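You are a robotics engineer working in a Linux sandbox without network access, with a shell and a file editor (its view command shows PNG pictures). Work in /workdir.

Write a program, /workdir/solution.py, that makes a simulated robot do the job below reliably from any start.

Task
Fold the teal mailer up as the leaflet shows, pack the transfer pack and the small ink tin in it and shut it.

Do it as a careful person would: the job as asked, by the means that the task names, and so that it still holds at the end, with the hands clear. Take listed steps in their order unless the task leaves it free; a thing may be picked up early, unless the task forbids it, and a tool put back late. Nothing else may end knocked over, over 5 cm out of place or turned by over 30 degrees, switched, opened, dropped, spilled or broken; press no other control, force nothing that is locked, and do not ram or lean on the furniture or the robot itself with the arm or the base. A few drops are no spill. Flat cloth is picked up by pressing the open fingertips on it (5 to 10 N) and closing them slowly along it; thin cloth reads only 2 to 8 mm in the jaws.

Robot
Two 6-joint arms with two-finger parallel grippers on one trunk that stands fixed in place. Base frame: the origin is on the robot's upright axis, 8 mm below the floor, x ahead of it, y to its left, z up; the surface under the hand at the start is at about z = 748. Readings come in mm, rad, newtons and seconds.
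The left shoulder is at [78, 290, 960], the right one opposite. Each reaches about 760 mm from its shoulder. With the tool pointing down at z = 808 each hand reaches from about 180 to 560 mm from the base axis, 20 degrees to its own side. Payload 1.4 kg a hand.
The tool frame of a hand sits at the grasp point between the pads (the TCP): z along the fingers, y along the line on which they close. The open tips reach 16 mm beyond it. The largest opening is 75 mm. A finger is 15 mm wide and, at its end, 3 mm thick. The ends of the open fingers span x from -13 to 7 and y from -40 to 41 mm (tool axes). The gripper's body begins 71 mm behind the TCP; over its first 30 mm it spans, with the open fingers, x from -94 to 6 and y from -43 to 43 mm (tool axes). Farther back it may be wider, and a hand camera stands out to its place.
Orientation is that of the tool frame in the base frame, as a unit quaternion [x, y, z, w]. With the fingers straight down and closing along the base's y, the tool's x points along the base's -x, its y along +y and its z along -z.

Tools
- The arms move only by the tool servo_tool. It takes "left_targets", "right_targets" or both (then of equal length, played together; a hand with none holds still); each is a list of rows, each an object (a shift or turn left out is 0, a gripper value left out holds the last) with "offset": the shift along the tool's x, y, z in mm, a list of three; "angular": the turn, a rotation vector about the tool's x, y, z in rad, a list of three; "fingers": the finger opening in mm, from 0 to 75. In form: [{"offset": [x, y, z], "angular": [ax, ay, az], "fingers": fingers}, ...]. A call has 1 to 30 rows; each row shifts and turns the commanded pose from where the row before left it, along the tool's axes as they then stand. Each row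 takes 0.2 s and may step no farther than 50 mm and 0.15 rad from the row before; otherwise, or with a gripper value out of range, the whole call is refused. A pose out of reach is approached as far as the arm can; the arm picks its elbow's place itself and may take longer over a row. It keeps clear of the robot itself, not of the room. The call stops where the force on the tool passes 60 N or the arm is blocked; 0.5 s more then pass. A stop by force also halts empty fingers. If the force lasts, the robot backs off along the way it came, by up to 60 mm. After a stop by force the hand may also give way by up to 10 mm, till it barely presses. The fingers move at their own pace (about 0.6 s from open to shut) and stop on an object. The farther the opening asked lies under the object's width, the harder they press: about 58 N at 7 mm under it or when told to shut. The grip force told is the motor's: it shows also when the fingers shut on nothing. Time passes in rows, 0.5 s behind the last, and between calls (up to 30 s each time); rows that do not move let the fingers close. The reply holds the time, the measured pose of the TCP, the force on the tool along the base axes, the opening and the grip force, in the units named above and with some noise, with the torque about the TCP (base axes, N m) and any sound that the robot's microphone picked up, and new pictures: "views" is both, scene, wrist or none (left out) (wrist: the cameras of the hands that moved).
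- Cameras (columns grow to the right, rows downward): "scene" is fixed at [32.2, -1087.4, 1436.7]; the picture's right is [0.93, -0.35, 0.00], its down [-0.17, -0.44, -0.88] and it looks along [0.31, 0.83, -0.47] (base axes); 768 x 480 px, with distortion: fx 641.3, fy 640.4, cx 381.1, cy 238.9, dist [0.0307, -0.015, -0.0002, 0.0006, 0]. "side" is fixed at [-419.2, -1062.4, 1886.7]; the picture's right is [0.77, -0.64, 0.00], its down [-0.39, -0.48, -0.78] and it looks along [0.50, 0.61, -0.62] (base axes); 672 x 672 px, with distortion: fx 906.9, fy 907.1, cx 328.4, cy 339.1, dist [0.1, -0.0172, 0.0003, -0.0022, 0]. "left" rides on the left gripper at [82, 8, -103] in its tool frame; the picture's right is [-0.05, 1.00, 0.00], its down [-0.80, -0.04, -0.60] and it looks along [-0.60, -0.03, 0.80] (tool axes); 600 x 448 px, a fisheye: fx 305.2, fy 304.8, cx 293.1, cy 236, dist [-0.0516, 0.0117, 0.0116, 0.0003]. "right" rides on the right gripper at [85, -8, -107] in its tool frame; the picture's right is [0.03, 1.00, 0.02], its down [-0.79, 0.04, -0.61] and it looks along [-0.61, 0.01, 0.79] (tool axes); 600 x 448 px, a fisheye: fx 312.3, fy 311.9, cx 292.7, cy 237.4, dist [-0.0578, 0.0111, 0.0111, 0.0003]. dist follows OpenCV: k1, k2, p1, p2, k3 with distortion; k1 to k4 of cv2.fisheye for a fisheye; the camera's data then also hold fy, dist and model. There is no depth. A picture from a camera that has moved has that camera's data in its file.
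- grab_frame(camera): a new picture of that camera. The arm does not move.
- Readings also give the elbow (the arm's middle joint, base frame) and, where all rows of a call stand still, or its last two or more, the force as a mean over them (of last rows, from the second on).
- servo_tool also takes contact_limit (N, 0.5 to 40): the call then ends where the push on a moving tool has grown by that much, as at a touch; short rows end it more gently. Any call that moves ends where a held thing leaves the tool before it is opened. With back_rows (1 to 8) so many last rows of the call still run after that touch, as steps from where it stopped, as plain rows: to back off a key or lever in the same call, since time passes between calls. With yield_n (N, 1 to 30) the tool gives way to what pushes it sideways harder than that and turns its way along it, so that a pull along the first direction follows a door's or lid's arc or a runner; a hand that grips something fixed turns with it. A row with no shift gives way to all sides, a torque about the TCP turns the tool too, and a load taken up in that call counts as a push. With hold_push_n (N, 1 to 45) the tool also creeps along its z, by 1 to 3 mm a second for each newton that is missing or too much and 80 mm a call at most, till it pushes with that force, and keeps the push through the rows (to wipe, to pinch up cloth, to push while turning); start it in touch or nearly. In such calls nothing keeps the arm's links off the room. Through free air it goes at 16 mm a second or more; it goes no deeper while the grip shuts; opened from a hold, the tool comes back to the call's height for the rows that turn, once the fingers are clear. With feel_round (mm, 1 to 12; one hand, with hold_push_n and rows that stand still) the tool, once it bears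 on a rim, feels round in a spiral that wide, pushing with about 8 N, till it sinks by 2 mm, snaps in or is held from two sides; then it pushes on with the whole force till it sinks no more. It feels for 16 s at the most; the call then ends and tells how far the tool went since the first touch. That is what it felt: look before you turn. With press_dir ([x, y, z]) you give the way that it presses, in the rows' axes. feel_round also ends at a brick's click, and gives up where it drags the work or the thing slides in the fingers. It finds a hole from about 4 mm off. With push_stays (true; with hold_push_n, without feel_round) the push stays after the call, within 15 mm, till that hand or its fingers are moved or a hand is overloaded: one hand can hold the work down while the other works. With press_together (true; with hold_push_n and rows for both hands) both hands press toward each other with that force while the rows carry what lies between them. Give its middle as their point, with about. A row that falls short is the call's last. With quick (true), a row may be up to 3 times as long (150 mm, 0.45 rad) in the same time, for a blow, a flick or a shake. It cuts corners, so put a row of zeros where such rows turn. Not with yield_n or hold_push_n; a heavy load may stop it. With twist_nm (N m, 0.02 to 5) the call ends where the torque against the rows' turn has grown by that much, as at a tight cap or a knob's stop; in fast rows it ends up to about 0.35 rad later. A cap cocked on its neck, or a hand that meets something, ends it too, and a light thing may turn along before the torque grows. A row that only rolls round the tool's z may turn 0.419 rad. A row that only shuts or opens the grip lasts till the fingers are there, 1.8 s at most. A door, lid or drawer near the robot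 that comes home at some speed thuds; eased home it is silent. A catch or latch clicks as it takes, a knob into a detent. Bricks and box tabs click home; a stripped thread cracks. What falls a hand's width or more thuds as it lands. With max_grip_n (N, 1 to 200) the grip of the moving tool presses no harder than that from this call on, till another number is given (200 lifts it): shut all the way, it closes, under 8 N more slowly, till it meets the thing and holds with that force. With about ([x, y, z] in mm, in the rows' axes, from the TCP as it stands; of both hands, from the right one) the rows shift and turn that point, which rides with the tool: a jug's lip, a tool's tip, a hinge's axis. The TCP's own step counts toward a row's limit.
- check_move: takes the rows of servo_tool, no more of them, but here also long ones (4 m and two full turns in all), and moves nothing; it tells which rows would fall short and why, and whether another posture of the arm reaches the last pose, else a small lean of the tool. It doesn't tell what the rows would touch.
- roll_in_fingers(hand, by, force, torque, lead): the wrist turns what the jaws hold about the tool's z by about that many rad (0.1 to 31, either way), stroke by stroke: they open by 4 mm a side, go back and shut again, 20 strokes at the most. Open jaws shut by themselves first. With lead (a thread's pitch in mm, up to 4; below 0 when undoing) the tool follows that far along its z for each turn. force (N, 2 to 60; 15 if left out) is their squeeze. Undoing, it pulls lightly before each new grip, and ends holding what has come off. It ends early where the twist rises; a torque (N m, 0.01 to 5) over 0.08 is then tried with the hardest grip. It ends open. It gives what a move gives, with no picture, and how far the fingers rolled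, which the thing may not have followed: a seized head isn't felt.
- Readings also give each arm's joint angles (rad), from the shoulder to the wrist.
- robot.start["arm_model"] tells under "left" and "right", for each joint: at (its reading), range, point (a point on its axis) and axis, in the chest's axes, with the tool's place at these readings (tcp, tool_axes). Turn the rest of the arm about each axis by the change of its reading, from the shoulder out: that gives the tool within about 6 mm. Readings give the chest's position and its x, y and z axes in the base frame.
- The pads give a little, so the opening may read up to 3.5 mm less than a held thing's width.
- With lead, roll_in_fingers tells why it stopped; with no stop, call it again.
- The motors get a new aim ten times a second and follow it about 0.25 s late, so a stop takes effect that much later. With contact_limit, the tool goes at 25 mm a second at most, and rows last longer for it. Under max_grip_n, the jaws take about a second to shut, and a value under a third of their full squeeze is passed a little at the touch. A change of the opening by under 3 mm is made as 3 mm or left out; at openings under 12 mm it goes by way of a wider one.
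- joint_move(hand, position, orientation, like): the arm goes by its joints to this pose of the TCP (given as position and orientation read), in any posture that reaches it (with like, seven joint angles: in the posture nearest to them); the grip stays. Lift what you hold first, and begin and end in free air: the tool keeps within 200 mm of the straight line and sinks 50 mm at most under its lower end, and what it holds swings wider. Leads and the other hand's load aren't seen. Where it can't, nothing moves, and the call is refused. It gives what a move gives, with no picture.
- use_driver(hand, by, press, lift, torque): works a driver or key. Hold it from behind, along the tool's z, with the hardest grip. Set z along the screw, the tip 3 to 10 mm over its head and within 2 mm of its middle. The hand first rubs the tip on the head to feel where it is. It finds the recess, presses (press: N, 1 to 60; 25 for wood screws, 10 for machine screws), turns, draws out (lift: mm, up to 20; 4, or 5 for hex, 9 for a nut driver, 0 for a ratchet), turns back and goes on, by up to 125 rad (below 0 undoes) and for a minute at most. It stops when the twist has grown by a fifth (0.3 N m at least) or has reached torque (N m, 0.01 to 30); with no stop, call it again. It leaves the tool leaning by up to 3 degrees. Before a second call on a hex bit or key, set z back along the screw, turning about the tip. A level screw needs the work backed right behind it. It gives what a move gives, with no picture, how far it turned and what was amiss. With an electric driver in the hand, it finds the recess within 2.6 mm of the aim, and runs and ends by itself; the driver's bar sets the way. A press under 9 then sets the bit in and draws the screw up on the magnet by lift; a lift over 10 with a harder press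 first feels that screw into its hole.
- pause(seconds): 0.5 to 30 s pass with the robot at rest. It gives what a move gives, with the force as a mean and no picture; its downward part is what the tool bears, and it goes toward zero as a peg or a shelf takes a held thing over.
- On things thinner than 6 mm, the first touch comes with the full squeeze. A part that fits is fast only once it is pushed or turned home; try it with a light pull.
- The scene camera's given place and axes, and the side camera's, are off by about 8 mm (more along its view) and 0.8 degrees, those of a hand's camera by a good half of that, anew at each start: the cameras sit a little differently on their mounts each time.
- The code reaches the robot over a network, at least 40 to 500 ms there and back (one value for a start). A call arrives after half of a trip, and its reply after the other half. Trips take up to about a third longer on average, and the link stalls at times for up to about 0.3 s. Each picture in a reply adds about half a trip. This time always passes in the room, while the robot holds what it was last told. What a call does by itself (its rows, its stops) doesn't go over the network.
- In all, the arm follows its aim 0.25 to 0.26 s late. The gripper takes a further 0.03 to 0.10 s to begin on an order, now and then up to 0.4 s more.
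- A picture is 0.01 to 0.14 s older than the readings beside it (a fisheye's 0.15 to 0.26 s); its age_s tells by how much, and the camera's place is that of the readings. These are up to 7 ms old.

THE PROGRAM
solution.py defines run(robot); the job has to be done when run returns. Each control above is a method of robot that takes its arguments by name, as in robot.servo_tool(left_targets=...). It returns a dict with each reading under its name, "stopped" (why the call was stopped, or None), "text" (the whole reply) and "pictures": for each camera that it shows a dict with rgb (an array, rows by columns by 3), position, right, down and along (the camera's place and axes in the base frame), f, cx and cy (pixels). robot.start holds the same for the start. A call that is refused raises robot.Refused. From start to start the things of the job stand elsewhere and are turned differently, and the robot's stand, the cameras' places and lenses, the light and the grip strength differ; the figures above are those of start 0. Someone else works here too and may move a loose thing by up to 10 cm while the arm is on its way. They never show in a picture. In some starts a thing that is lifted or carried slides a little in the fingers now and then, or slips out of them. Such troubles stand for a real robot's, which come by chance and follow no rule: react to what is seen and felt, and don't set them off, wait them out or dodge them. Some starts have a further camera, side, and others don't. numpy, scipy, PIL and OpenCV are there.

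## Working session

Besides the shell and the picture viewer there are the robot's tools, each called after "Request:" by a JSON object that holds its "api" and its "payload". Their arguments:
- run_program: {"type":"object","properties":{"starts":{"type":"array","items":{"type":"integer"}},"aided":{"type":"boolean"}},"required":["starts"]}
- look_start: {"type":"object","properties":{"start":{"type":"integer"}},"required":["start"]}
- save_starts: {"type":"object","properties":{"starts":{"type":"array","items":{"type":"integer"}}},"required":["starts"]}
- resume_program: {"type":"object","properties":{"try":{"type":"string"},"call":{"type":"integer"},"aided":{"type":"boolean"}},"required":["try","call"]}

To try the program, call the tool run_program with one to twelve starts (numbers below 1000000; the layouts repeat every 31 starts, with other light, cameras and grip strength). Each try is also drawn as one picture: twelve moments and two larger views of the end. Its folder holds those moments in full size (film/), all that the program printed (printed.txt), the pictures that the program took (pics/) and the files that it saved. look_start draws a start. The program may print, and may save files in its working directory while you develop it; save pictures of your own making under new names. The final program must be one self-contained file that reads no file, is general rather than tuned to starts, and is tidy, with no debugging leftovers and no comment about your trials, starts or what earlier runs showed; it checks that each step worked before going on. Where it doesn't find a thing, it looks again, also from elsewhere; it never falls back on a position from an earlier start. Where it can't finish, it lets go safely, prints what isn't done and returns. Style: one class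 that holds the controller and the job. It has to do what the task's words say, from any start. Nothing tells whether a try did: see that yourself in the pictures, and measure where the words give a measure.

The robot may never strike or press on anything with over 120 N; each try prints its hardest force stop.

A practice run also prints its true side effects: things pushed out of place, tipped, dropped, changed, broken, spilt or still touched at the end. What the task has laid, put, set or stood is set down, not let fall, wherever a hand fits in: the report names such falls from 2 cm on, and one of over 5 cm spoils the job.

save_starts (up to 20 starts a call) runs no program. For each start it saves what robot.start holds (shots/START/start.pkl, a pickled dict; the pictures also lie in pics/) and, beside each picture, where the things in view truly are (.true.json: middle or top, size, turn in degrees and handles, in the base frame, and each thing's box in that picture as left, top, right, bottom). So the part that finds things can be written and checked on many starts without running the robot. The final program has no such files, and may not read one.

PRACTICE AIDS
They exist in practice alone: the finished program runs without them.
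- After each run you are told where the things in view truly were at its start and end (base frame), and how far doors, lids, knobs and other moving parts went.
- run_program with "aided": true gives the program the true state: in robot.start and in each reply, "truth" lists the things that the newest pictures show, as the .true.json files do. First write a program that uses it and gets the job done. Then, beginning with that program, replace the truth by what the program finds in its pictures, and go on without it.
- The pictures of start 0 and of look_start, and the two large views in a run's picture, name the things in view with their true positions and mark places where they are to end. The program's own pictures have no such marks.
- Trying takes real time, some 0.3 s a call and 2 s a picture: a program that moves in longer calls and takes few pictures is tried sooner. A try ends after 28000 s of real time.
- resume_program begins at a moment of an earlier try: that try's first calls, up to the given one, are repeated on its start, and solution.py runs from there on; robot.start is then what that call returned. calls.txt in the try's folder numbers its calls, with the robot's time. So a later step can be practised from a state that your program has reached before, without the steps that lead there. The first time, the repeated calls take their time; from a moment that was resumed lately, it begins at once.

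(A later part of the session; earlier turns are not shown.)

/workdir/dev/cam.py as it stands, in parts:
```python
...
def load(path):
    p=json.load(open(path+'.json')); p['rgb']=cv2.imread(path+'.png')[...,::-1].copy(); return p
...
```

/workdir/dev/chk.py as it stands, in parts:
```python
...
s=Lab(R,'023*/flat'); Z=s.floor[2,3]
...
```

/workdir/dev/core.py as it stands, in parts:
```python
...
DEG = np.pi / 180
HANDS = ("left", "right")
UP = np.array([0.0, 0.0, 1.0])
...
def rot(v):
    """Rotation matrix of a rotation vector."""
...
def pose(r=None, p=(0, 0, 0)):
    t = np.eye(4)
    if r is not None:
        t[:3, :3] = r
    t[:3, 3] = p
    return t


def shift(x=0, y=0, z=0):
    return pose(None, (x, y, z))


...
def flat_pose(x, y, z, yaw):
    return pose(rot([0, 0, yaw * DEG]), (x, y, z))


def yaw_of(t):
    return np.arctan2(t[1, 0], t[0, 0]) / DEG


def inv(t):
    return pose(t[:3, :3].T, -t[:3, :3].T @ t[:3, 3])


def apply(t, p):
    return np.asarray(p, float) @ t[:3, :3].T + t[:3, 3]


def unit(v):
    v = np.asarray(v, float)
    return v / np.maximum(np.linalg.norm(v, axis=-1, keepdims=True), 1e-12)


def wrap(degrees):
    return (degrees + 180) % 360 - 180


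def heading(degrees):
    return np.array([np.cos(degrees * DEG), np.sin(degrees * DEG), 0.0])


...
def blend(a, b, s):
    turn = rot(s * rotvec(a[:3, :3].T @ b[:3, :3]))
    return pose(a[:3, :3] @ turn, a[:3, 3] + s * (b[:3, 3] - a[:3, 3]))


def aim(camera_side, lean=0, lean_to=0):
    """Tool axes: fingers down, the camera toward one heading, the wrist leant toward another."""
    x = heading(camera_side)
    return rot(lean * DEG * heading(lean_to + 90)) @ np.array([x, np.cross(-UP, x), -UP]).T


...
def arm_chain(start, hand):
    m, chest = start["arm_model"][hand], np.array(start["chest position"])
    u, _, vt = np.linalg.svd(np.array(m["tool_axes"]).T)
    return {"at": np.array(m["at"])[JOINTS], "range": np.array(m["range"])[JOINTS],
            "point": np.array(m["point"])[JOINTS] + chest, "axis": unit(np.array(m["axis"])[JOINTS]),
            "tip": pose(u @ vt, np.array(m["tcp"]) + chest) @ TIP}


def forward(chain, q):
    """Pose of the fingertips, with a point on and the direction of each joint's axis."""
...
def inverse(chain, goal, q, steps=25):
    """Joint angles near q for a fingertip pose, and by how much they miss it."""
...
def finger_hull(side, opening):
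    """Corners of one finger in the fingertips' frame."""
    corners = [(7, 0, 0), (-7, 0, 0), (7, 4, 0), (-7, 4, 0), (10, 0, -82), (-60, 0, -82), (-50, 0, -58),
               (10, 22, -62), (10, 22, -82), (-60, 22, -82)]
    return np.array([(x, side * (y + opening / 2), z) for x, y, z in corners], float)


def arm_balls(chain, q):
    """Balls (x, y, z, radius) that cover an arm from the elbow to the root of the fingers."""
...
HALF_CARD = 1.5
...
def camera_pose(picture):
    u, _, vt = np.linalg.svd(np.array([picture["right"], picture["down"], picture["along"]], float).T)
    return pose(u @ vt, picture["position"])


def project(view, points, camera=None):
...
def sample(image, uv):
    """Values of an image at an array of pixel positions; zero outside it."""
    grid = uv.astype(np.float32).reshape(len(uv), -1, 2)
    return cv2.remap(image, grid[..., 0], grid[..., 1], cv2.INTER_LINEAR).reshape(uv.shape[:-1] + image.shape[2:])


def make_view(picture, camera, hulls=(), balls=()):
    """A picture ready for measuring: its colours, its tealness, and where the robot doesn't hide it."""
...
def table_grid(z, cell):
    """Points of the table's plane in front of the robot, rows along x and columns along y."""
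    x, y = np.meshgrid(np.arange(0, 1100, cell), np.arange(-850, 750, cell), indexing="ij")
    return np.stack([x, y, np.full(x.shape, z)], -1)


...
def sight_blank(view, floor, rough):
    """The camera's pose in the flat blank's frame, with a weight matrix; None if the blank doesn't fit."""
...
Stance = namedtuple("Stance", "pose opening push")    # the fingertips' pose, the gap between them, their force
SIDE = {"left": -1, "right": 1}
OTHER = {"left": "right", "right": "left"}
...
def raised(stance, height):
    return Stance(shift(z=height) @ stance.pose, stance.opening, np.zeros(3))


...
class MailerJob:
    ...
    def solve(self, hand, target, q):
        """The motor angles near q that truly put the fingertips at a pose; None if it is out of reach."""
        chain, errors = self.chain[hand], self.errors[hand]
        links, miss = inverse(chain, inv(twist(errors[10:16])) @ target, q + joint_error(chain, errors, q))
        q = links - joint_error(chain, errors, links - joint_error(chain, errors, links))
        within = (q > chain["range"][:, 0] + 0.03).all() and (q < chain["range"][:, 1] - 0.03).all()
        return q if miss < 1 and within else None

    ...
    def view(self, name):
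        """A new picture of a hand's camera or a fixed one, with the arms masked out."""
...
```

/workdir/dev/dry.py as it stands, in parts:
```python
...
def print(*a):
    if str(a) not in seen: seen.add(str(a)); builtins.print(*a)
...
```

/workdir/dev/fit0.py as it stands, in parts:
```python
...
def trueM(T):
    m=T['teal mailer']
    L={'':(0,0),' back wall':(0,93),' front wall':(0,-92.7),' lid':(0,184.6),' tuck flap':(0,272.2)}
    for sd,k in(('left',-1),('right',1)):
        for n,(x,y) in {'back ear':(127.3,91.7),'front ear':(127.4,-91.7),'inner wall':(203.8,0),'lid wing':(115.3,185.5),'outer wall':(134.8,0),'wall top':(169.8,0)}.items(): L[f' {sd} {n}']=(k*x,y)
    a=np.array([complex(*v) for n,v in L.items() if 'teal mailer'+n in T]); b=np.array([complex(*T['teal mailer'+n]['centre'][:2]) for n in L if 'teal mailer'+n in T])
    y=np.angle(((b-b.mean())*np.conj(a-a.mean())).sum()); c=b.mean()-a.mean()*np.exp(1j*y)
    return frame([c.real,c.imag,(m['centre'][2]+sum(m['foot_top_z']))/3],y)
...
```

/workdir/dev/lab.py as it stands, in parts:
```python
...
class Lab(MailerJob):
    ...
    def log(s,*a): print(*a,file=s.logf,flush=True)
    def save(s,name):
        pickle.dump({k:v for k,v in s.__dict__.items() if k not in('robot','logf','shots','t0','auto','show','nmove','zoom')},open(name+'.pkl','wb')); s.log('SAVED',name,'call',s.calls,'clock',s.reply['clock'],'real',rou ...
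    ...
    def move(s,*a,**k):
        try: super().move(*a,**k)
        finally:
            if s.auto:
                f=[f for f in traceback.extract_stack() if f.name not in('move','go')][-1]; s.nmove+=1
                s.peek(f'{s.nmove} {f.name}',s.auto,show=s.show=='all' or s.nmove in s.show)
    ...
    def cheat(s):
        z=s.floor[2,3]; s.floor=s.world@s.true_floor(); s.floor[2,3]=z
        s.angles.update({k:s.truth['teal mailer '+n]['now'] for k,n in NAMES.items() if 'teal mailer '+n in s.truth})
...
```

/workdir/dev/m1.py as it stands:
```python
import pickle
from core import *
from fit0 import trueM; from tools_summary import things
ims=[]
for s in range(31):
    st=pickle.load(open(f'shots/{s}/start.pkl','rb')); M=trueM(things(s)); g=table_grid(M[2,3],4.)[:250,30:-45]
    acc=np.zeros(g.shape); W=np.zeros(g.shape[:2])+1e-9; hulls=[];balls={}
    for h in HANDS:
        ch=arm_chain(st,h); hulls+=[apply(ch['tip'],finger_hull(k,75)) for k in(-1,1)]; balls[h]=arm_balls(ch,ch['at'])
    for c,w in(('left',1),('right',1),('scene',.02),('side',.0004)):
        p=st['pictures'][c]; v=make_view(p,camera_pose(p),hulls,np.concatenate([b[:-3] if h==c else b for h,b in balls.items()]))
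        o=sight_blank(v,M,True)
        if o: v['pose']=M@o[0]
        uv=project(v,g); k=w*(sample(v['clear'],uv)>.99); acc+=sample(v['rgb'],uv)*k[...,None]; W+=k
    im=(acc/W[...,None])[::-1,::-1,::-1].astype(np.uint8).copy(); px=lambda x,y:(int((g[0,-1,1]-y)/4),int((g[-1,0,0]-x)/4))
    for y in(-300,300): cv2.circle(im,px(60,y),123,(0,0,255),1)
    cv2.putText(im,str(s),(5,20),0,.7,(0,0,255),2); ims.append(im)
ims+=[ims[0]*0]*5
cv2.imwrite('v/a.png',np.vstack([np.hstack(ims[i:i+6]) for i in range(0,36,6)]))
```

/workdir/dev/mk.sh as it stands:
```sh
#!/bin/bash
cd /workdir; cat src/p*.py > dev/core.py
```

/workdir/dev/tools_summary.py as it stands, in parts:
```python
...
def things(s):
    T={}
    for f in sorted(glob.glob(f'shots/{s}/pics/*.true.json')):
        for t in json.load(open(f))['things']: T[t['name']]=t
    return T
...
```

```bash
cd /workdir && dev/mk.sh && PYTHONPATH=dev python3 dev/m1.py && python3 -c "
import cv2; print(cv2.imread('v/a.png').shape)"
```

```text
Traceback (most recent call last):
  File "/workdir/dev/m1.py", line 2, in <module>
    from core import *
  File "/workdir/dev/core.py", line 9, in <module>
    import cv2
ModuleNotFoundError: No module named 'cv2'
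```

View /workdir/v/a.png

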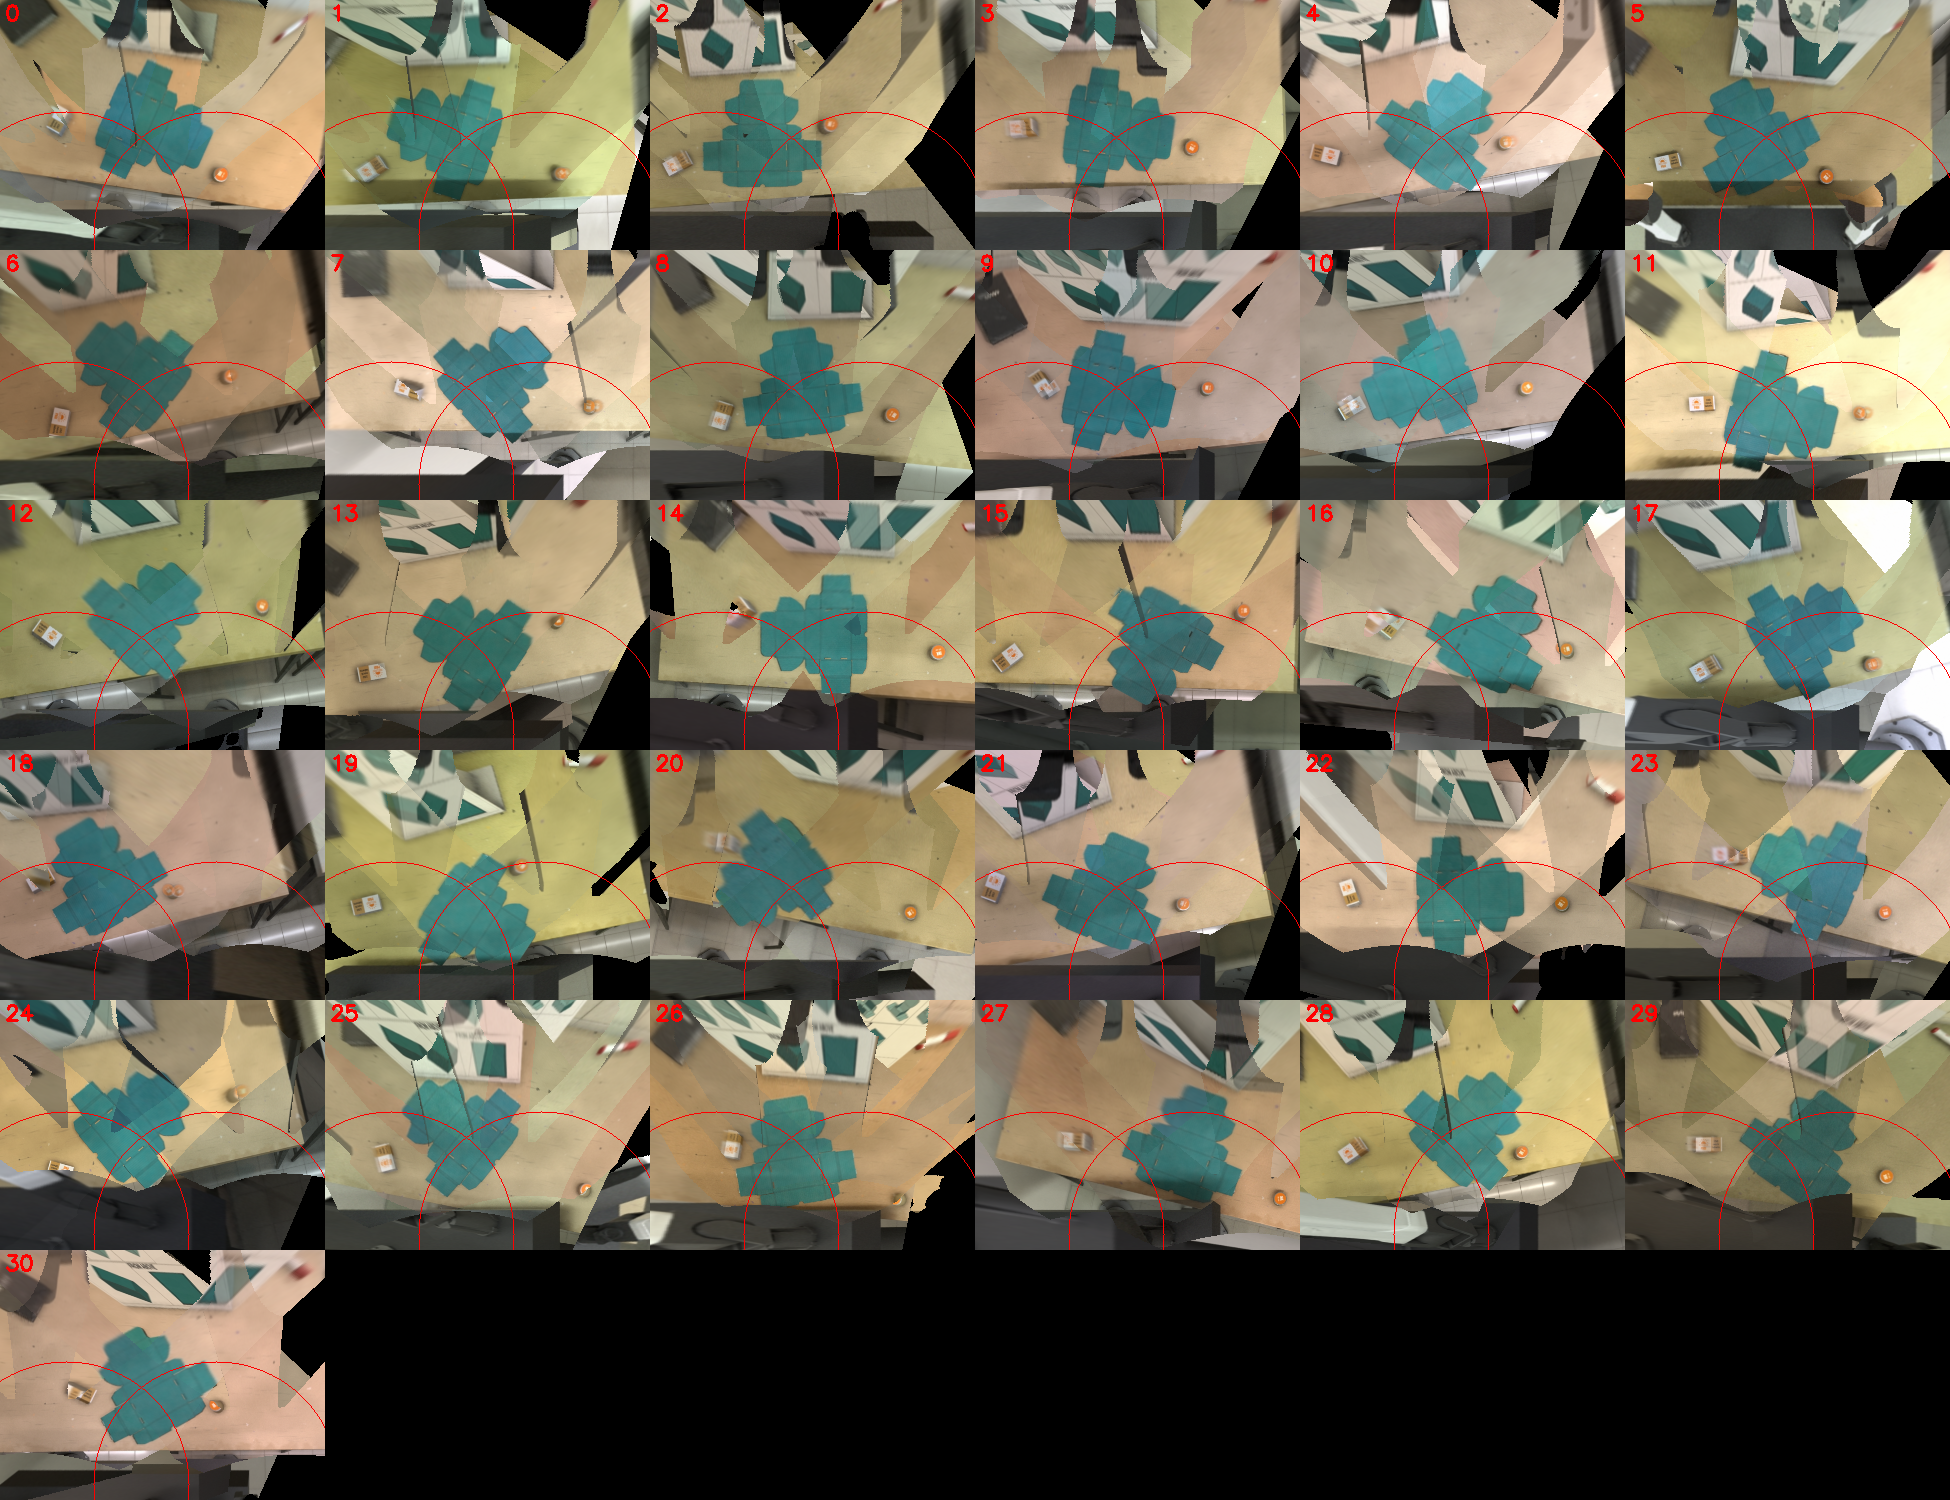

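```bash
cd /workdir && cat > dev/mont.py <<'E'
import sys,cv2,numpy as np
# mont.py cols width files...
c,w=int(sys.argv[1]),int(sys.argv[2]); ims=[]
for f in sys.argv[3:]:
    im=cv2.imread(f); im=cv2.resize(im,(w,w*3//4),interpolation=cv2.INTER_AREA); cv2.putText(im,f.split('/')[-1][:-4],(4,16),0,.5,(0,0,255),1); ims.append(im)
ims+=[ims[0]*0]*(-len(ims)%c); cv2.imwrite('/workdir/v/b.png',np.vstack([np.hstack(ims[i:i+c]) for i in range(0,len(ims),c)]))
E
python3 dev/mont.py 3 480 $(ls runs/034_start4/pics/*{left,right}.png | sort | head -6)
```

```text
(no output)
```

View /workdir/v/b.png

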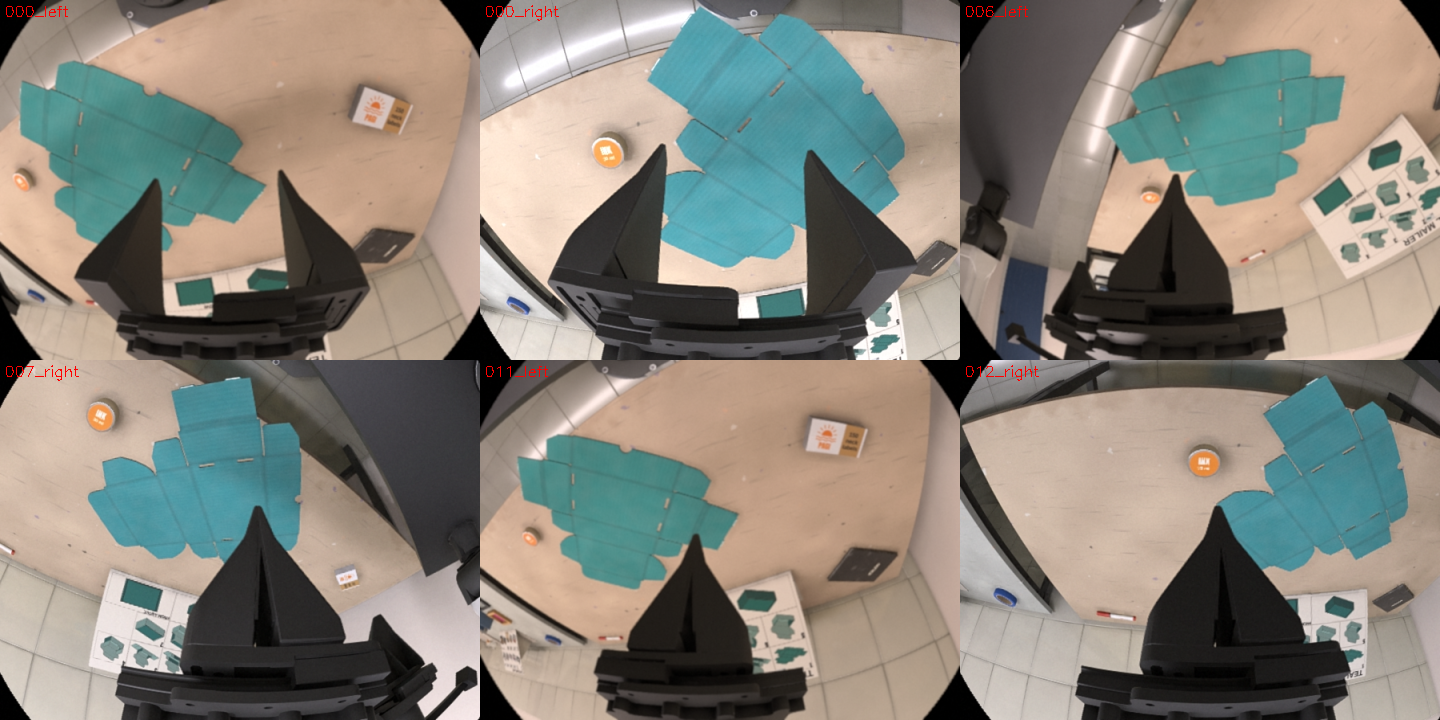

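```bash
cd /workdir && cat dev/tools_summary.py | head -20; cat > dev/r6.py <<'E'
from chk import *
os.chdir('/workdir'); from tools_summary import things
def reach(h,T):
    ch=s.chain[h]; b=ch['point'][0]; home=np.arctan2(*(b-T[:3,3])[1::-1])/DEG
    a=pose(aim(home,15,home),b*[1,1,0]-400*heading(home)+[0,0,850]); q=inverse(ch,a,ch['at'],80)[0]
    for u in(.25,.5,.75,1): q,miss=inverse(ch,blend(a,T,u),q,60)
    m=np.minimum(q-ch['range'][:,0],ch['range'][:,1]-q)
    return miss<1 and m.min()>.08
print(s.chain['left']['range'])
for n in range(31):
    T=things(n); T={t['name']:t for t in T} if isinstance(T,list) else T
    out=[]
    for h,k in(('left','transfer pack'),('right','small ink tin')):
        p=np.array(T[k]['centre'])-[0,0,6]; b=s.chain[h]['point'][0]; home=np.arctan2(*(b-p)[1::-1])/DEG; best=None
        sides=[T[k]['yaw'],T[k]['yaw']+180] if h=='left' else [home,home+45,home-45]
        for lean,tilt in sorted([(l,t) for l in(-20,-10,0,10,18,25,35) for t in(0,4,-4,8,-8)],key=lambda x:abs(x[0])+4*abs(x[1])):
            if any(all(reach(h,pose(rot(tilt*DEG*heading(c))@aim(c,lean,c),p+[0,0,z])) for z in(0,45)) for c in sides): best=(lean,tilt); break
        out.append(f"{p[:2]} r{np.linalg.norm((p-b)[:2]):.0f} rel{(T[k]['yaw']-home+90)%180-90:.0f} {T[k]['size'][0]:.0f} {best}")
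    m=T['teal mailer']; print(n,*out,apply(flat_pose(*m['centre'],m['yaw']),[0,55,0])[:2].round(),round(wrap(m['yaw']+90)),sep=' | ')
E
python3 dev/r6.py
```

```text
import json,glob,pickle,os
import numpy as np
def things(s):
    T={}
    for f in sorted(glob.glob(f'shots/{s}/pics/*.true.json')):
        for t in json.load(open(f))['things']: T[t['name']]=t
    return T
if __name__=='__main__':
  for s in range(31):
    T=things(s); d=pickle.load(open(f'shots/{s}/start.pkl','rb'))
    m=T['teal mailer']; p=T.get('transfer pack',{}); i=T.get('small ink tin',{})
    print(s,m['centre'],m['size'],m['yaw'],m['foot_top_z'],'| pack',p.get('centre'),p.get('size'),p.get('yaw'),'| tin',i.get('centre'),i.get('size'),list(d['pictures']).__len__(), d['pictures']['scene']['position'], [n for n in T if not n.startswith('teal') and n not in('transfer pack','small ink tin')])
[[-2.6  3. ]
 [-1.5  2.1]
 [ 0.   3.1]
 [-1.5  1.5]
 [ 0.   3.1]
 [-2.1  2.1]]
0 | [506. 321.] r446 rel-32 100 (0, 0) | [ 297. -306.] r237 rel-25 58 (0, 0) | [496. -27.] | -114
1 | [320. 368.] r269 rel-71 101 (0, 0) | [ 298. -359.] r245 rel52 50 (0, 0) | [454.  65.] | 73
2 | [340. 450.] r318 rel90 102 (0, 0) | [ 487. -132.] r459 rel-34 57 (0, 0) | [430. 120.] | 1
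3 | [477. 364.] r422 rel86 103 (0, 0) | [ 402. -291.] r342 rel61 54 (0, 0) | [478.  24.] | -98
4 | [372. 454.] r348 rel50 105 (0, 0) | [ 420. -245.] r364 rel89 52 (0, 0) | [460.  11.] | -36
5 | [348. 388.] r301 rel85 93 (0, 0) | [ 290. -232.] r240 rel31 56 (0, 0) | [431.  47.] | 27
6 | [304. 322.] r245 rel-17 107 (0, 0) | [ 484. -335.] r425 rel-13 55 (0, 0) | [495.  27.] | 52
7 | [432. 226.] r379 rel85 98 (0, 0) | [ 364. -489.] r358 rel-67 53 (0, 0) | [ 472. -105.] | -48
8 | [332. 269.] r274 rel-10 102 (0, 0) | [ 333. -390.] r287 rel-15 56 (0, 0) | [432. -35.] | 8
9 | [453. 284.] r393 rel35 96 (0, 0) | [ 438. -354.] r382 rel2 50 (0, 0) | [424.  21.] | -103
10 | [363. 369.] r311 rel-73 96 (0, 0) | [ 436. -328.] r377 rel39 51 (0, 0) | [479.  67.] | 111
11 | [378. 256.] r321 rel-78 97 (0, 0) | [ 340. -373.] r289 rel70 52 (0, 0) | [342. -28.] | -104
12 | [454. 385.] r403 rel42 104 (0, 0) | [ 559. -481.] r531 rel88 53 (18, 0) | [519.  -9.] | -45
13 | [305. 381.] r258 rel82 106 (0, 0) | [ 504. -355.] r447 rel-72 52 (0, 0) | [404. -33.] | 56
14 | [537. 193.] r489 rel-40 103 (0, 0) | [ 385. -577.] r427 rel-39 58 (0, 0) | [ 460. -121.] | 90
15 | [359. 434.] r328 rel-77 107 (0, 0) | [ 537. -493.] r515 rel23 52 (10, 0) | [ 429. -170.] | 151
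16 | [494. 206.] r444 rel-27 99 (0, 0) | [ 388. -503.] r386 rel45 52 (0, 0) | [ 442. -194.] | -28
17 | [318. 235.] r266 rel-46 108 (0, 0) | [ 336. -408.] r296 rel43 53 (0, 0) | [ 456. -136.] | -60
18 | [467. 399.] r419 rel-75 97 (0, 0) | [ 425. -123.] r406 rel-83 50 (0, 0) | [475. 156.] | 30
19 | [373. 394.] r327 rel86 106 (0, 0) | [ 520. -194.] r472 rel-55 56 (0, 0) | [328. -28.] | -124
20 | [614. 258.] r556 rel87 99 (0, -8) | [ 340. -474.] r330 rel67 50 (0, 0) | [504.  65.] | 127
21 | [441. 485.] r424 rel-46 108 (0, 0) | [ 376. -254.] r319 rel-26 52 (0, 0) | [412.  41.] | -22
22 | [419. 359.] r364 rel10 93 (0, 0) | [ 377. -481.] r365 rel85 57 (0, 0) | [414. -78.] | -88
23 | [561. 139.] r526 rel-68 96 (0, 0) | [ 339. -465.] r324 rel-46 53 (0, 0) | [ 492. -188.] | 67
24 | [315. 322.] r256 rel69 93 (0, 0) | [ 613. -361.] r556 rel10 56 (18, 0) | [491.  50.] | -50
25 | [360. 315.] r300 rel12 100 (0, 0) | [ 235. -468.] r243 rel-67 52 (0, 0) | [462.  19.] | 51
26 | [411. 226.] r359 rel2 99 (0, 0) | [ 198. -432.] r191 rel70 51 (0, 0) | [359.  -8.] | 9
27 | [422. 150.] r392 rel-70 102 (0, 0) | [ 199. -648.] r375 rel77 51 (0, 0) | [ 397. -279.] | -20
28 | [388. 345.] r331 rel-63 101 (0, 0) | [ 381. -309.] r321 rel59 50 (0, 0) | [475. -94.] | -43
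29 | [416. 244.] r360 rel-81 100 (0, 0) | [ 289. -470.] r285 rel58 56 (0, 0) | [ 392. -146.] | -35
30 | [425. 247.] r369 rel72 99 (0, 0) | [ 369. -302.] r309 rel30 51 (0, 0) | [439. -39.] | 29
```

```bash
cd /workdir && cat > dev/t1.py <<'E'
import pickle,sys
from core import *
from fit0 import trueM; from tools_summary import things
def oddness(view,z):
    """For each pixel, how unlike the bare table it is; 1 is about the limit."""
    logs=np.log(view['rgb']+8)
    colour=np.dstack([logs[...,0]-logs[...,1],logs[...,1]-logs[...,2],logs[...,1]])
    grid=table_grid(z,12.0).reshape(-1,3); grid=grid[(np.abs(grid[:,0]-470)<230)&(np.abs(grid[:,1])<600)]
    uv=project(view,grid); uv=uv[(sample(view['clear'],uv)>.99)&(sample(view['teal'],uv)<.1)&(unit(view['pose'][:3,3]-grid)[:,2]>.4)]
    seen=sample(colour,uv); limit=np.array([.06,.09,.45])
    def terms(uv):
        u,v=np.moveaxis((uv-[view['cx'],view['cy']])/view['f'],-1,0); return np.stack([u*0+5,u,v,u*u,u*v,v*v],-1)
    middle=np.median(seen,0); fit=np.zeros((6,3)); a=terms(uv)
    for _ in range(4):
        near=np.linalg.norm((seen-middle-a@fit)/limit,axis=1)<1
        fit=np.linalg.solve(a[near].T@a[near]+2*np.eye(6),a[near].T@(seen[near]-middle))
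    d=(colour-middle-terms(np.dstack(np.indices(colour.shape[:2])[::-1]))@fit)/limit
    return d
def views(s):
    st=pickle.load(open(f'shots/{s}/start.pkl','rb')); M=trueM(things(s)); hulls=[];balls={}; out={}
    for h in HANDS:
        ch=arm_chain(st,h); hulls+=[apply(ch['tip'],finger_hull(k,75)) for k in(-1,1)]; balls[h]=arm_balls(ch,ch['at'])
    for c in HANDS:
        p=st['pictures'][c]; v=make_view(p,camera_pose(p),hulls,np.concatenate([b[:-3] if h==c else b for h,b in balls.items()]))
        o=sight_blank(v,M,True); v['ok']=bool(o)
        if o: v['pose']=M@o[0]
        out[c]=v
    return out,M
if __name__=='__main__':
    ims=[]
    for s in(1,7,9,11,16,22,25,30):
        V,M=views(s)
        for c in HANDS:
            v=V[c]; d=oddness(v,M[2,3]); n=np.linalg.norm(d,axis=2); im=v['rgb'][...,::-1].astype(np.uint8).copy()
            cs,_=cv2.findContours(((n<1)&(v['clear']>0)).astype(np.uint8),cv2.RETR_LIST,cv2.CHAIN_APPROX_NONE); cv2.drawContours(im,cs,-1,(255,0,0),1)
            ims.append(cv2.resize(im,(450,336),interpolation=cv2.INTER_AREA))
    cv2.imwrite('v/a.png',np.vstack([np.hstack(ims[i:i+4]) for i in range(0,16,4)]))
E
python3 dev/t1.py
```

```text
(no output)
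```

View /workdir/v/a.png

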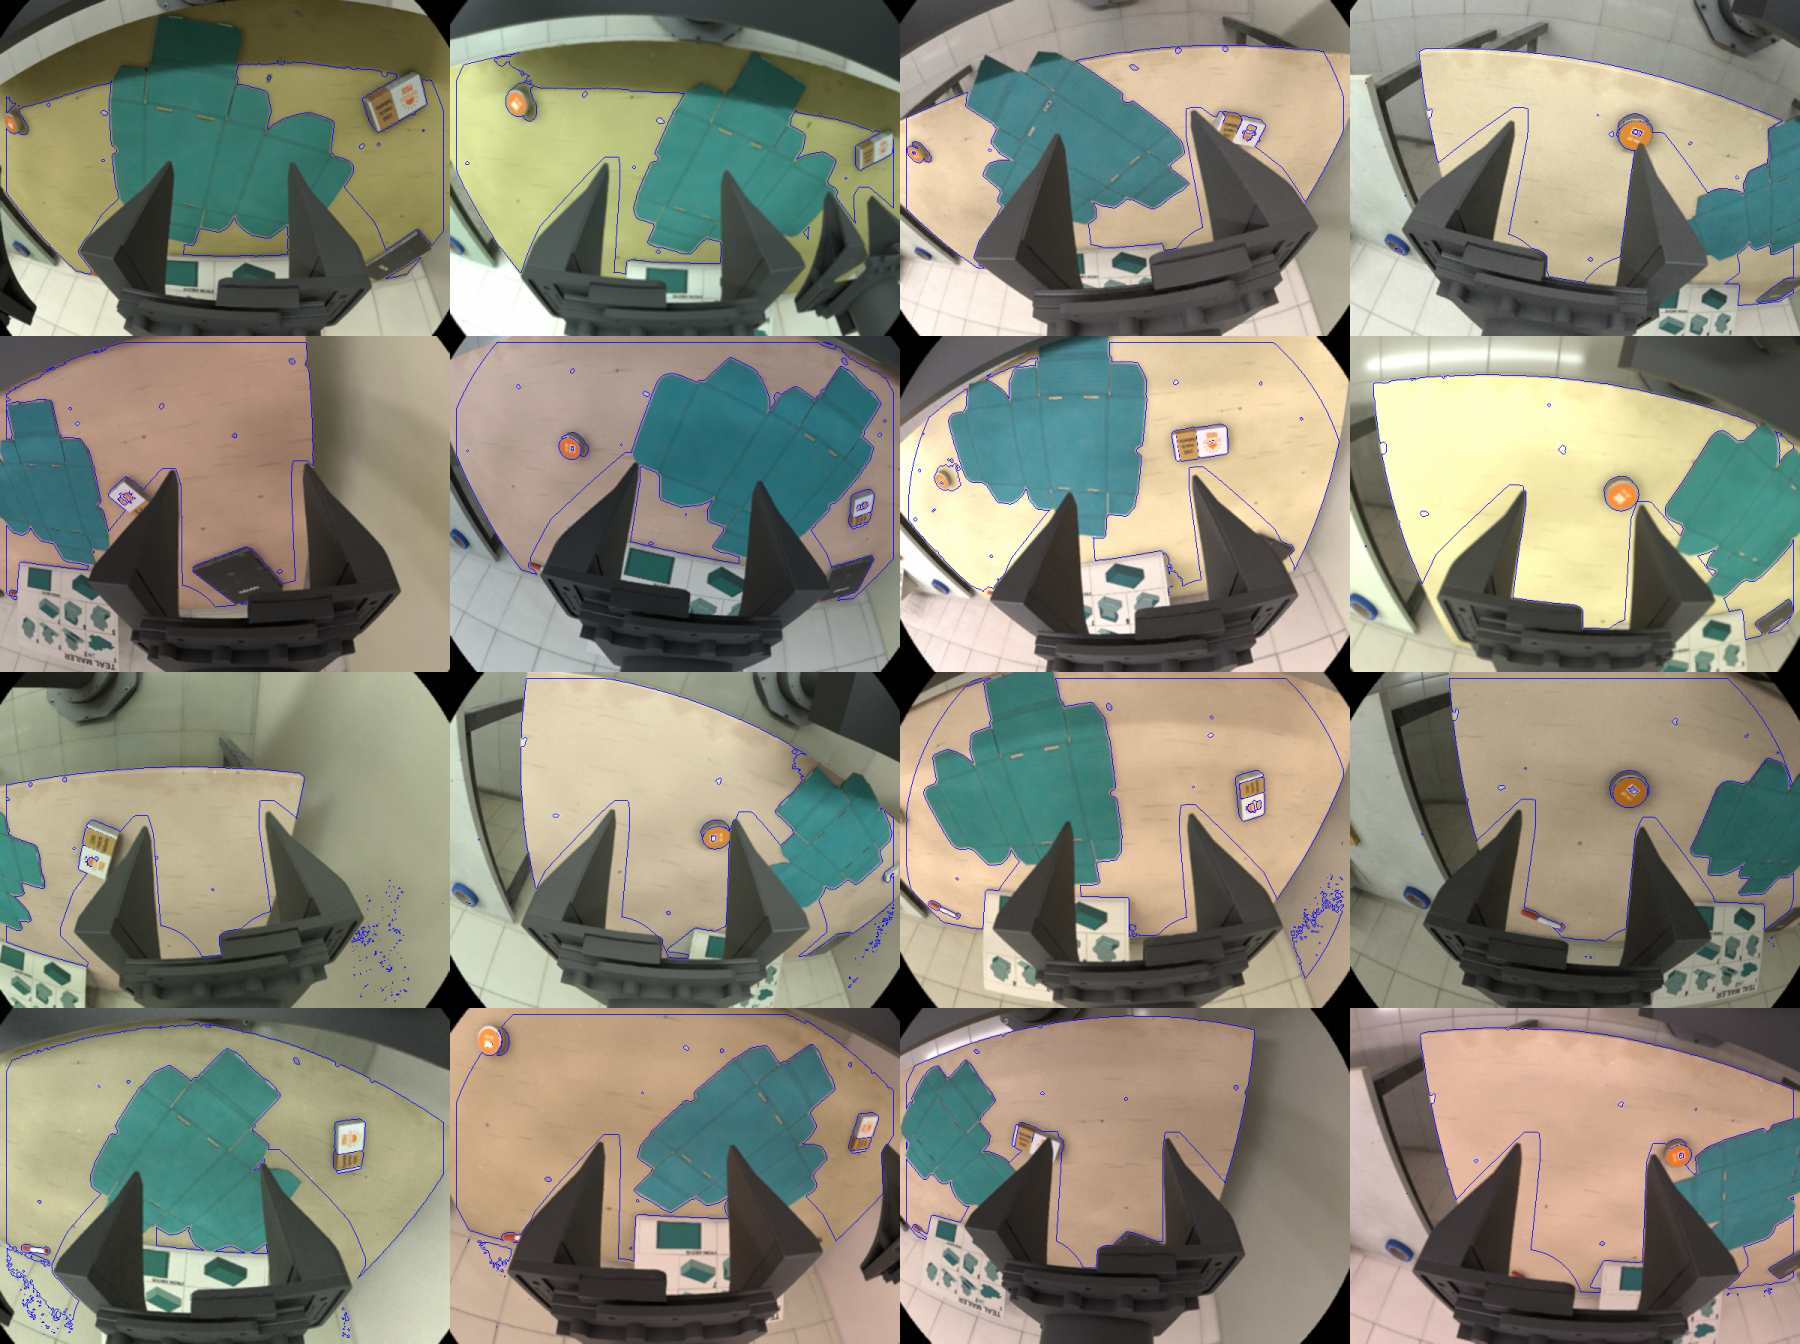

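```bash
cd /workdir && cat > dev/r7.py <<'E'
from chk import *
ch=s.chain['left']
for r in(300,400,470,540):
    for lean in(-25,-12,0,12,25):
        out=[]
        for side in(180,90):
            T=pose(aim(side,lean,180),[60+r,300,742]); a=pose(aim(180,15,180),[460,300,850]); q=inverse(ch,a,ch['at'],80)[0]
            for u in(.25,.5,.75,1): q,miss=inverse(ch,blend(a,T,u),q,60)
            if miss>1 or np.minimum(q-ch['range'][:,0],ch['range'][:,1]-q).min()<.05: out.append('-'); continue
            t,p,ax=forward(ch,q); lv=np.cross(ax,t[:3,3]-p); C=lv.T@(lv/STIFFNESS[:,None]); K=np.linalg.inv(C)
            out.append(f"side{side} Czx/Czz {C[2,0]/C[2,2]:.2f} Czy/Czz {C[2,1]/C[2,2]:.2f} C {np.diag(C)} lagz {np.abs(lv[:,2])@FRICTION_LAG:.1f}")
        print(r,lean,*out,sep=' | ')
E
python3 dev/r7.py
```

```text
300 | -25 | side180 Czx/Czz -0.36 Czy/Czz -0.00 C [4.9 3.2 2.3] lagz 4.3 | side90 Czx/Czz -0.20 Czy/Czz 0.20 C [5.8 3.1 1.9] lagz 4.6
300 | -12 | side180 Czx/Czz -0.08 Czy/Czz 0.00 C [6.1 3.2 1.6] lagz 4.3 | side90 Czx/Czz 0.40 Czy/Czz 0.23 C [6.7 3.2 1.4] lagz 4.6
300 | 0 | side180 Czx/Czz 0.63 Czy/Czz 0.00 C [6.8 3.2 1.3] lagz 4.3 | side90 Czx/Czz 1.15 Czy/Czz 0.18 C [7.  3.2 1.4] lagz 4.5
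300 | 12 | side180 Czx/Czz 1.40 Czy/Czz 0.00 C [7.2 3.2 1.3] lagz 4.4 | side90 Czx/Czz 1.55 Czy/Czz 0.07 C [6.9 3.2 1.6] lagz 4.9
300 | 25 | side180 Czx/Czz 1.68 Czy/Czz 0.00 C [7.  3.2 1.7] lagz 4.8 | side90 Czx/Czz 1.50 Czy/Czz -0.03 C [6.4 3.3 2.1] lagz 5.2
400 | -25 | - | side90 Czx/Czz 0.00 Czy/Czz 0.13 C [5.1 4.  2.8] lagz 6.1
400 | -12 | side180 Czx/Czz 0.09 Czy/Czz 0.00 C [5.4 4.1 2.6] lagz 5.8 | side90 Czx/Czz 0.40 Czy/Czz 0.13 C [6.1 4.  2.4] lagz 6.0
400 | 0 | side180 Czx/Czz 0.52 Czy/Czz 0.00 C [6.3 4.1 2.3] lagz 5.8 | side90 Czx/Czz 0.84 Czy/Czz 0.11 C [6.6 4.  2.4] lagz 6.0
400 | 12 | side180 Czx/Czz 0.97 Czy/Czz 0.00 C [6.7 4.1 2.3] lagz 5.8 | side90 Czx/Czz 1.11 Czy/Czz 0.06 C [6.7 4.  2.7] lagz 6.4
400 | 25 | side180 Czx/Czz 1.20 Czy/Czz 0.00 C [6.7 4.1 2.8] lagz 6.3 | side90 Czx/Czz 1.16 Czy/Czz 0.01 C [6.2 4.  3.3] lagz 6.8
470 | -25 | - | -
470 | -12 | - | side90 Czx/Czz 0.34 Czy/Czz 0.10 C [5.4 4.7 3.3] lagz 7.1
470 | 0 | side180 Czx/Czz 0.43 Czy/Czz 0.00 C [5.7 4.9 3.2] lagz 6.8 | side90 Czx/Czz 0.68 Czy/Czz 0.08 C [6.2 4.8 3.3] lagz 7.0
470 | 12 | side180 Czx/Czz 0.77 Czy/Czz 0.00 C [6.3 4.9 3.2] lagz 6.9 | side90 Czx/Czz 0.90 Czy/Czz 0.05 C [6.3 4.8 3.6] lagz 7.4
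470 | 25 | side180 Czx/Czz 0.97 Czy/Czz 0.00 C [6.4 4.9 3.7] lagz 7.3 | side90 Czx/Czz 0.97 Czy/Czz 0.01 C [6.  4.8 4.2] lagz 7.8
540 | -25 | - | -
540 | -12 | - | -
540 | 0 | - | -
540 | 12 | - | side90 Czx/Czz 0.73 Czy/Czz 0.04 C [5.8 5.6 4.6] lagz 8.5
540 | 25 | side180 Czx/Czz 0.79 Czy/Czz 0.00 C [5.9 5.7 4.8] lagz 8.3 | side90 Czx/Czz 0.81 Czy/Czz 0.02 C [5.6 5.6 5.3] lagz 8.9
```

```bash
cd /workdir
cat > src/p5_placing.py <<'E'

    # ---------------------------------------------------------- placing the mailer

    def at_edge(self, hand, floor, grip, inward=0):
        """One fingertip on the blank; the other hangs beside its edge, a little lower but off the table."""
        point, side = apply(floor, (*grip[:2], HALF_CARD)), yaw_of(floor) + grip[2]
        reach = np.linalg.norm((point - self.chain[hand]["point"][0])[:2])
        camera = side - 90 * SIDE[hand]
        tool = rot(4.5 * DEG * heading(side + 90)) @ aim(camera, np.interp(reach, (400, 560), (0, 30)), camera)
        return Stance(pose(tool, point - inward * heading(side)), 22, np.zeros(3))

    def slide(self, grips, path):
        """Slides the blank along a path of places, held between both hands by two of its edges."""
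        def at(hand, floor, inward=11, down=3.0, squeeze=2.0, pull=0.0):
            ends = [apply(floor, (*grips[h][:2], 0)) for h in (hand, OTHER[hand])]
            return self.at_edge(hand, floor, grips[hand], inward)._replace(push=squeeze * unit(ends[1] - ends[0]) - down * UP + pull)

        def along(hand):
            points = np.array([at(hand, floor).pose[:3, 3] for floor in path])
            return [at(hand, floor, pull=1.2 * way) for floor, way in zip(path[1:], unit(np.diff(points, axis=0)))]

        first, last = path[0], path[-1]
        self.move({hand: [raised(at(hand, first, 0), 60), raised(at(hand, first, 0), 10)] for hand in HANDS})
        self.move({hand: [at(hand, first, 0, 0, 0), at(hand, first, 0, 2, 0), at(hand, first, 11, 2), at(hand, first)] for hand in HANDS}, 6)
        self.move({hand: along(hand) + [at(hand, last)] * 2 for hand in HANDS}, 16)
        self.move({hand: [at(hand, last, 11, 1, 0), raised(at(hand, last, 8), 15), raised(at(hand, last, 0), 60)] for hand in HANDS})
        self.floor = last
E
cat > solution.py <<'E'
import sys; sys.path.insert(0,'/workdir/dev')
from lab import *
def run(robot):
    s=Lab(robot,'034_start5/flat'); R,L='right','left'; s.log(s.floor[:3,3],yaw_of(s.floor))
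    s.auto=(R,); s.show=(2,3,7,11); s.zoom=300
    C=shift(y=55)
    for x,y,yaw,g in((440,0,-110,{L:(-157,88,180),R:(157,88,0)}),(470,40,-70,{L:(-157,88,180),R:(157,-88,0)}),(445,0,-90,{L:(-144,-113,243),R:(144,113,63)})):
        t=flat_pose(x,y,s.floor[2,3],yaw)
        s.slide(g,[blend(s.floor@C,t,u)@inv(C) for u in np.linspace(0,1,8)]); s.cheat()
    s.save('flat')
E
python3 dev/dry.py
```

```text
UNREACH left [-144.  -113.    61.5] [0.61, 0.05, 2.42, 0.59, 1.61, 2.06]
RuntimeError("the left hand can't reach [263. 118. 812.]") [('run', 9), ('slide', 708), ('mv', 57), ('move', 563), ('p2', 46), ('plan', 534)]
```

```bash
cd /workdir && sed -i 's/{L:(-144,-113,243),R:(144,113,63)}/{L:(-157,-88,180),R:(146.5,190,0)}/' solution.py && python3 dev/dry.py
```

```text
UNREACH right [149.1 120.5  61.5] [0.38, 1.12, 0.73, 0.9, 1.51, 0.06]
RuntimeError("the right hand can't reach [583. -78. 812.]") [('run', 9), ('slide', 708), ('mv', 57), ('move', 563), ('p2', 46), ('plan', 534)]
```

```bash
cd /workdir && sed -i 's/R:(146.5,190,0)}/R:(234,0,0)}/' solution.py && python3 dev/dry.py
```

```text
dry ok
```

Request:
{"api": "resume_program", "payload": {"try": "034_start5", "call": 84, "aided": true}}

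```text
start 5: the program ran to its end; ended at 172 s after 24 calls; force stops 0; side effects: none; picture: runs/060_start5/film.png
truly, at the start (base frame, mm): teal mailer middle [382.0, 22.0, 749.0], turned -63.0 degrees; transfer pack middle [348.0, 388.0, 756.0], turned -78.0 degrees; teal mailer inside top [386.0, 23.0, 751.0], turned -63.0 degrees; small ink tin middle [290.0, -232.0, 757.0], turned 47.0 degrees; teal mailer right front ear middle [358.0, -133.0, 749.0], turned to -0.0 degrees (shut 90.0, open 0.0); teal mailer front wall middle [300.0, -20.0, 749.0], turned to 0.0 degrees (shut 90.0, open 0.0); teal mailer left back ear middle [407.0, 177.0, 749.0], turned to 0.0 degrees (shut 90.0, open 0.0); teal mailer left inner wall middle [290.0, 204.0, 749.0], turned to 0.0 degrees (shut 90.0, open 0.0); teal mailer left wall top middle [306.0, 173.0, 749.0], turned to 0.0 degrees (shut 90.0, open 0.0); teal mailer left outer wall middle [322.0, 142.0, 749.0], turned to 0.0 degrees (shut 90.0, open 0.0); teal mailer right outer wall middle [443.0, -99.0, 749.0], turned to 0.0 degrees (shut 90.0, open 0.0); teal mailer left lid wing middle [496.0, 208.0, 749.0], turned to 0.0 degrees (shut 90.0, open 0.0); teal mailer right wall top middle [459.0, -130.0, 749.0], turned to 0.0 degrees (shut 90.0, open 0.0); teal mailer right inner wall middle [474.0, -161.0, 749.0], turned to 0.0 degrees (shut 90.0, open 0.0); teal mailer left front ear middle [243.0, 94.0, 749.0], turned to -0.0 degrees (shut 90.0, open 0.0); teal mailer right back ear middle [522.0, -51.0, 749.0], turned to 0.0 degrees (shut 90.0, open 0.0)
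truly, at the end (base frame, mm): teal mailer middle [414.0, 6.0, 749.0], turned -80.0 degrees; transfer pack middle [348.0, 388.0, 756.0], turned -78.0 degrees; teal mailer inside top [418.0, 6.0, 751.0], turned -80.0 degrees; small ink tin middle [290.0, -232.0, 757.0], turned 47.0 degrees; teal mailer left front ear middle [301.0, 115.0, 749.0], turned to 0.0 degrees (shut 90.0, open 0.0); teal mailer right inner wall middle [450.0, -195.0, 749.0], turned to 0.0 degrees (shut 90.0, open 0.0); teal mailer left wall top middle [384.0, 173.0, 749.0], turned to 0.1 degrees (shut 90.0, open 0.0); teal mailer left outer wall middle [390.0, 139.0, 749.0], turned to 0.0 degrees (shut 90.0, open 0.0); teal mailer left inner wall middle [378.0, 207.0, 749.0], turned to -0.0 degrees (shut 90.0, open 0.0); teal mailer right wall top middle [444.0, -161.0, 749.0], turned to -0.0 degrees (shut 90.0, open 0.0); teal mailer right outer wall middle [438.0, -127.0, 749.0], turned to 0.0 degrees (shut 90.0, open 0.0); teal mailer right front ear middle [346.0, -136.0, 749.0], turned to 0.0 degrees (shut 90.0, open 0.0); teal mailer front wall middle [323.0, -11.0, 749.0], turned to 0.0 degrees (shut 90.0, open 0.0); teal mailer left back ear middle [482.0, 147.0, 749.0], turned to 0.0 degrees (shut 90.0, open 0.0); teal mailer right back ear middle [527.0, -103.0, 749.0], turned to 0.0 degrees (shut 90.0, open 0.0); teal mailer back wall middle [506.0, 22.0, 749.0], turned to -0.0 degrees (shut 90.0, open 0.0)
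truly, parts that move: teal mailer right front ear turns from 90 (shut) to 0 (open) degrees: -0 at the start, -0 to -0 on the way, 0 at the end; teal mailer front wall turns from 90 (shut) to 0 (open) degrees: 0 at the start, 0 to 0 on the way, 0 at the end; teal mailer left back ear turns from 90 (shut) to 0 (open) degrees: 0 at the start, 0 to 0.1 on the way, 0 at the end; teal mailer left inner wall turns from 90 (shut) to 0 (open) degrees: 0 at the start, 0 to 0 on the way, -0 at the end; teal mailer left wall top turns from 90 (shut) to 0 (open) degrees: 0 at the start, 0 to 0.2 on the way, 0.1 at the end; teal mailer left outer wall turns from 90 (shut) to 0 (open) degrees: 0 at the start, 0 to 0 on the way, 0 at the end; teal mailer right outer wall turns from 90 (shut) to 0 (open) degrees: 0 at the start, 0 to 0.1 on the way, 0 at the end; teal mailer left lid wing turns from 90 (shut) to 0 (open) degrees: 0 at the start, 0 to 0 on the way, 0 at the end
```

```bash
cd /workdir && ./L
```

```text
/workdir/runs/060_start5
[366.7 22.8 750.6] -65.45909548996586
1 slide | | box[0 0 0] l[158 86 11] e[1 -2 0] f[0 -1 2] w22 r[156 89 12] e[-1 1 0] f[0 0 1] w22
2 slide | | box[0 0 0] l[145 86 1] e[-1 -2 -1] f[2 -1 2] w22 r[154 88 2] e[8 0 1] f[4 -2 6] w22
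3 slide | | box[-3 -3 0] yaw-25 l[45 164 0] e[16 -19 -2] f[6 -5 6] w22 r[175 -9 1] e[-4 13 0] f[0 3 -1] w22
4 slide | | box[-6 -4 0] yaw-27 l[37 191 62] e[0 0 1] f[-4 4 -1] w22 r[186 -28 60] e[0 1 -1] f[-1 4 -1] w22
5 slide | | box[0 0 0] l[158 90 12] e[1 2 1] f[-1 0 2] w22 r[155 -89 11] e[-2 -1 0] f[1 0 2] w22
6 slide | | box[0 0 0] l[146 85 0] e[0 -3 -1] f[2 1 4] w22 r[145 -86 1] e[-1 2 -1] f[2 -2 2] w22
7 slide | | box[9 37 0] yaw15 l[159 80 0] e[-7 -3 -1] f[-1 1 1] w22 r[172 10 1] e[0 -23 0] f[1 -4 3] w22
8 slide | | box[12 40 0] yaw17 l[176 79 61] e[0 0 0] f[-1 0 -1] w22 r[180 35 62] e[-1 -2 1] f[0 0 -1] w22
9 slide | | box[0 0 0] l[159 -87 11] e[2 1 0] f[1 -1 2] w22 r[234 2 14] e[0 2 2] f[0 -2 1] w22
10 slide | | box[0 0 0] l[146 -86 1] e[0 2 0] f[1 0 1] w22 r[230 -1 1] e[7 -1 -1] f[3 -2 5] w22
11 slide | | box[0 -3 0] yaw-4 l[150 -66 1] e[-3 -5 -1] f[3 -2 2] w22 r[222 -64 1] e[-4 5 0] f[1 4 0] w22
12 slide | | box[-1 -3 0] yaw-4 l[163 -61 62] e[0 -3 1] f[0 0 -2] w22 r[236 -73 61] e[0 -1 0] f[0 -1 -1] w22
SAVED flat call 108 clock 171.8 real 45
```

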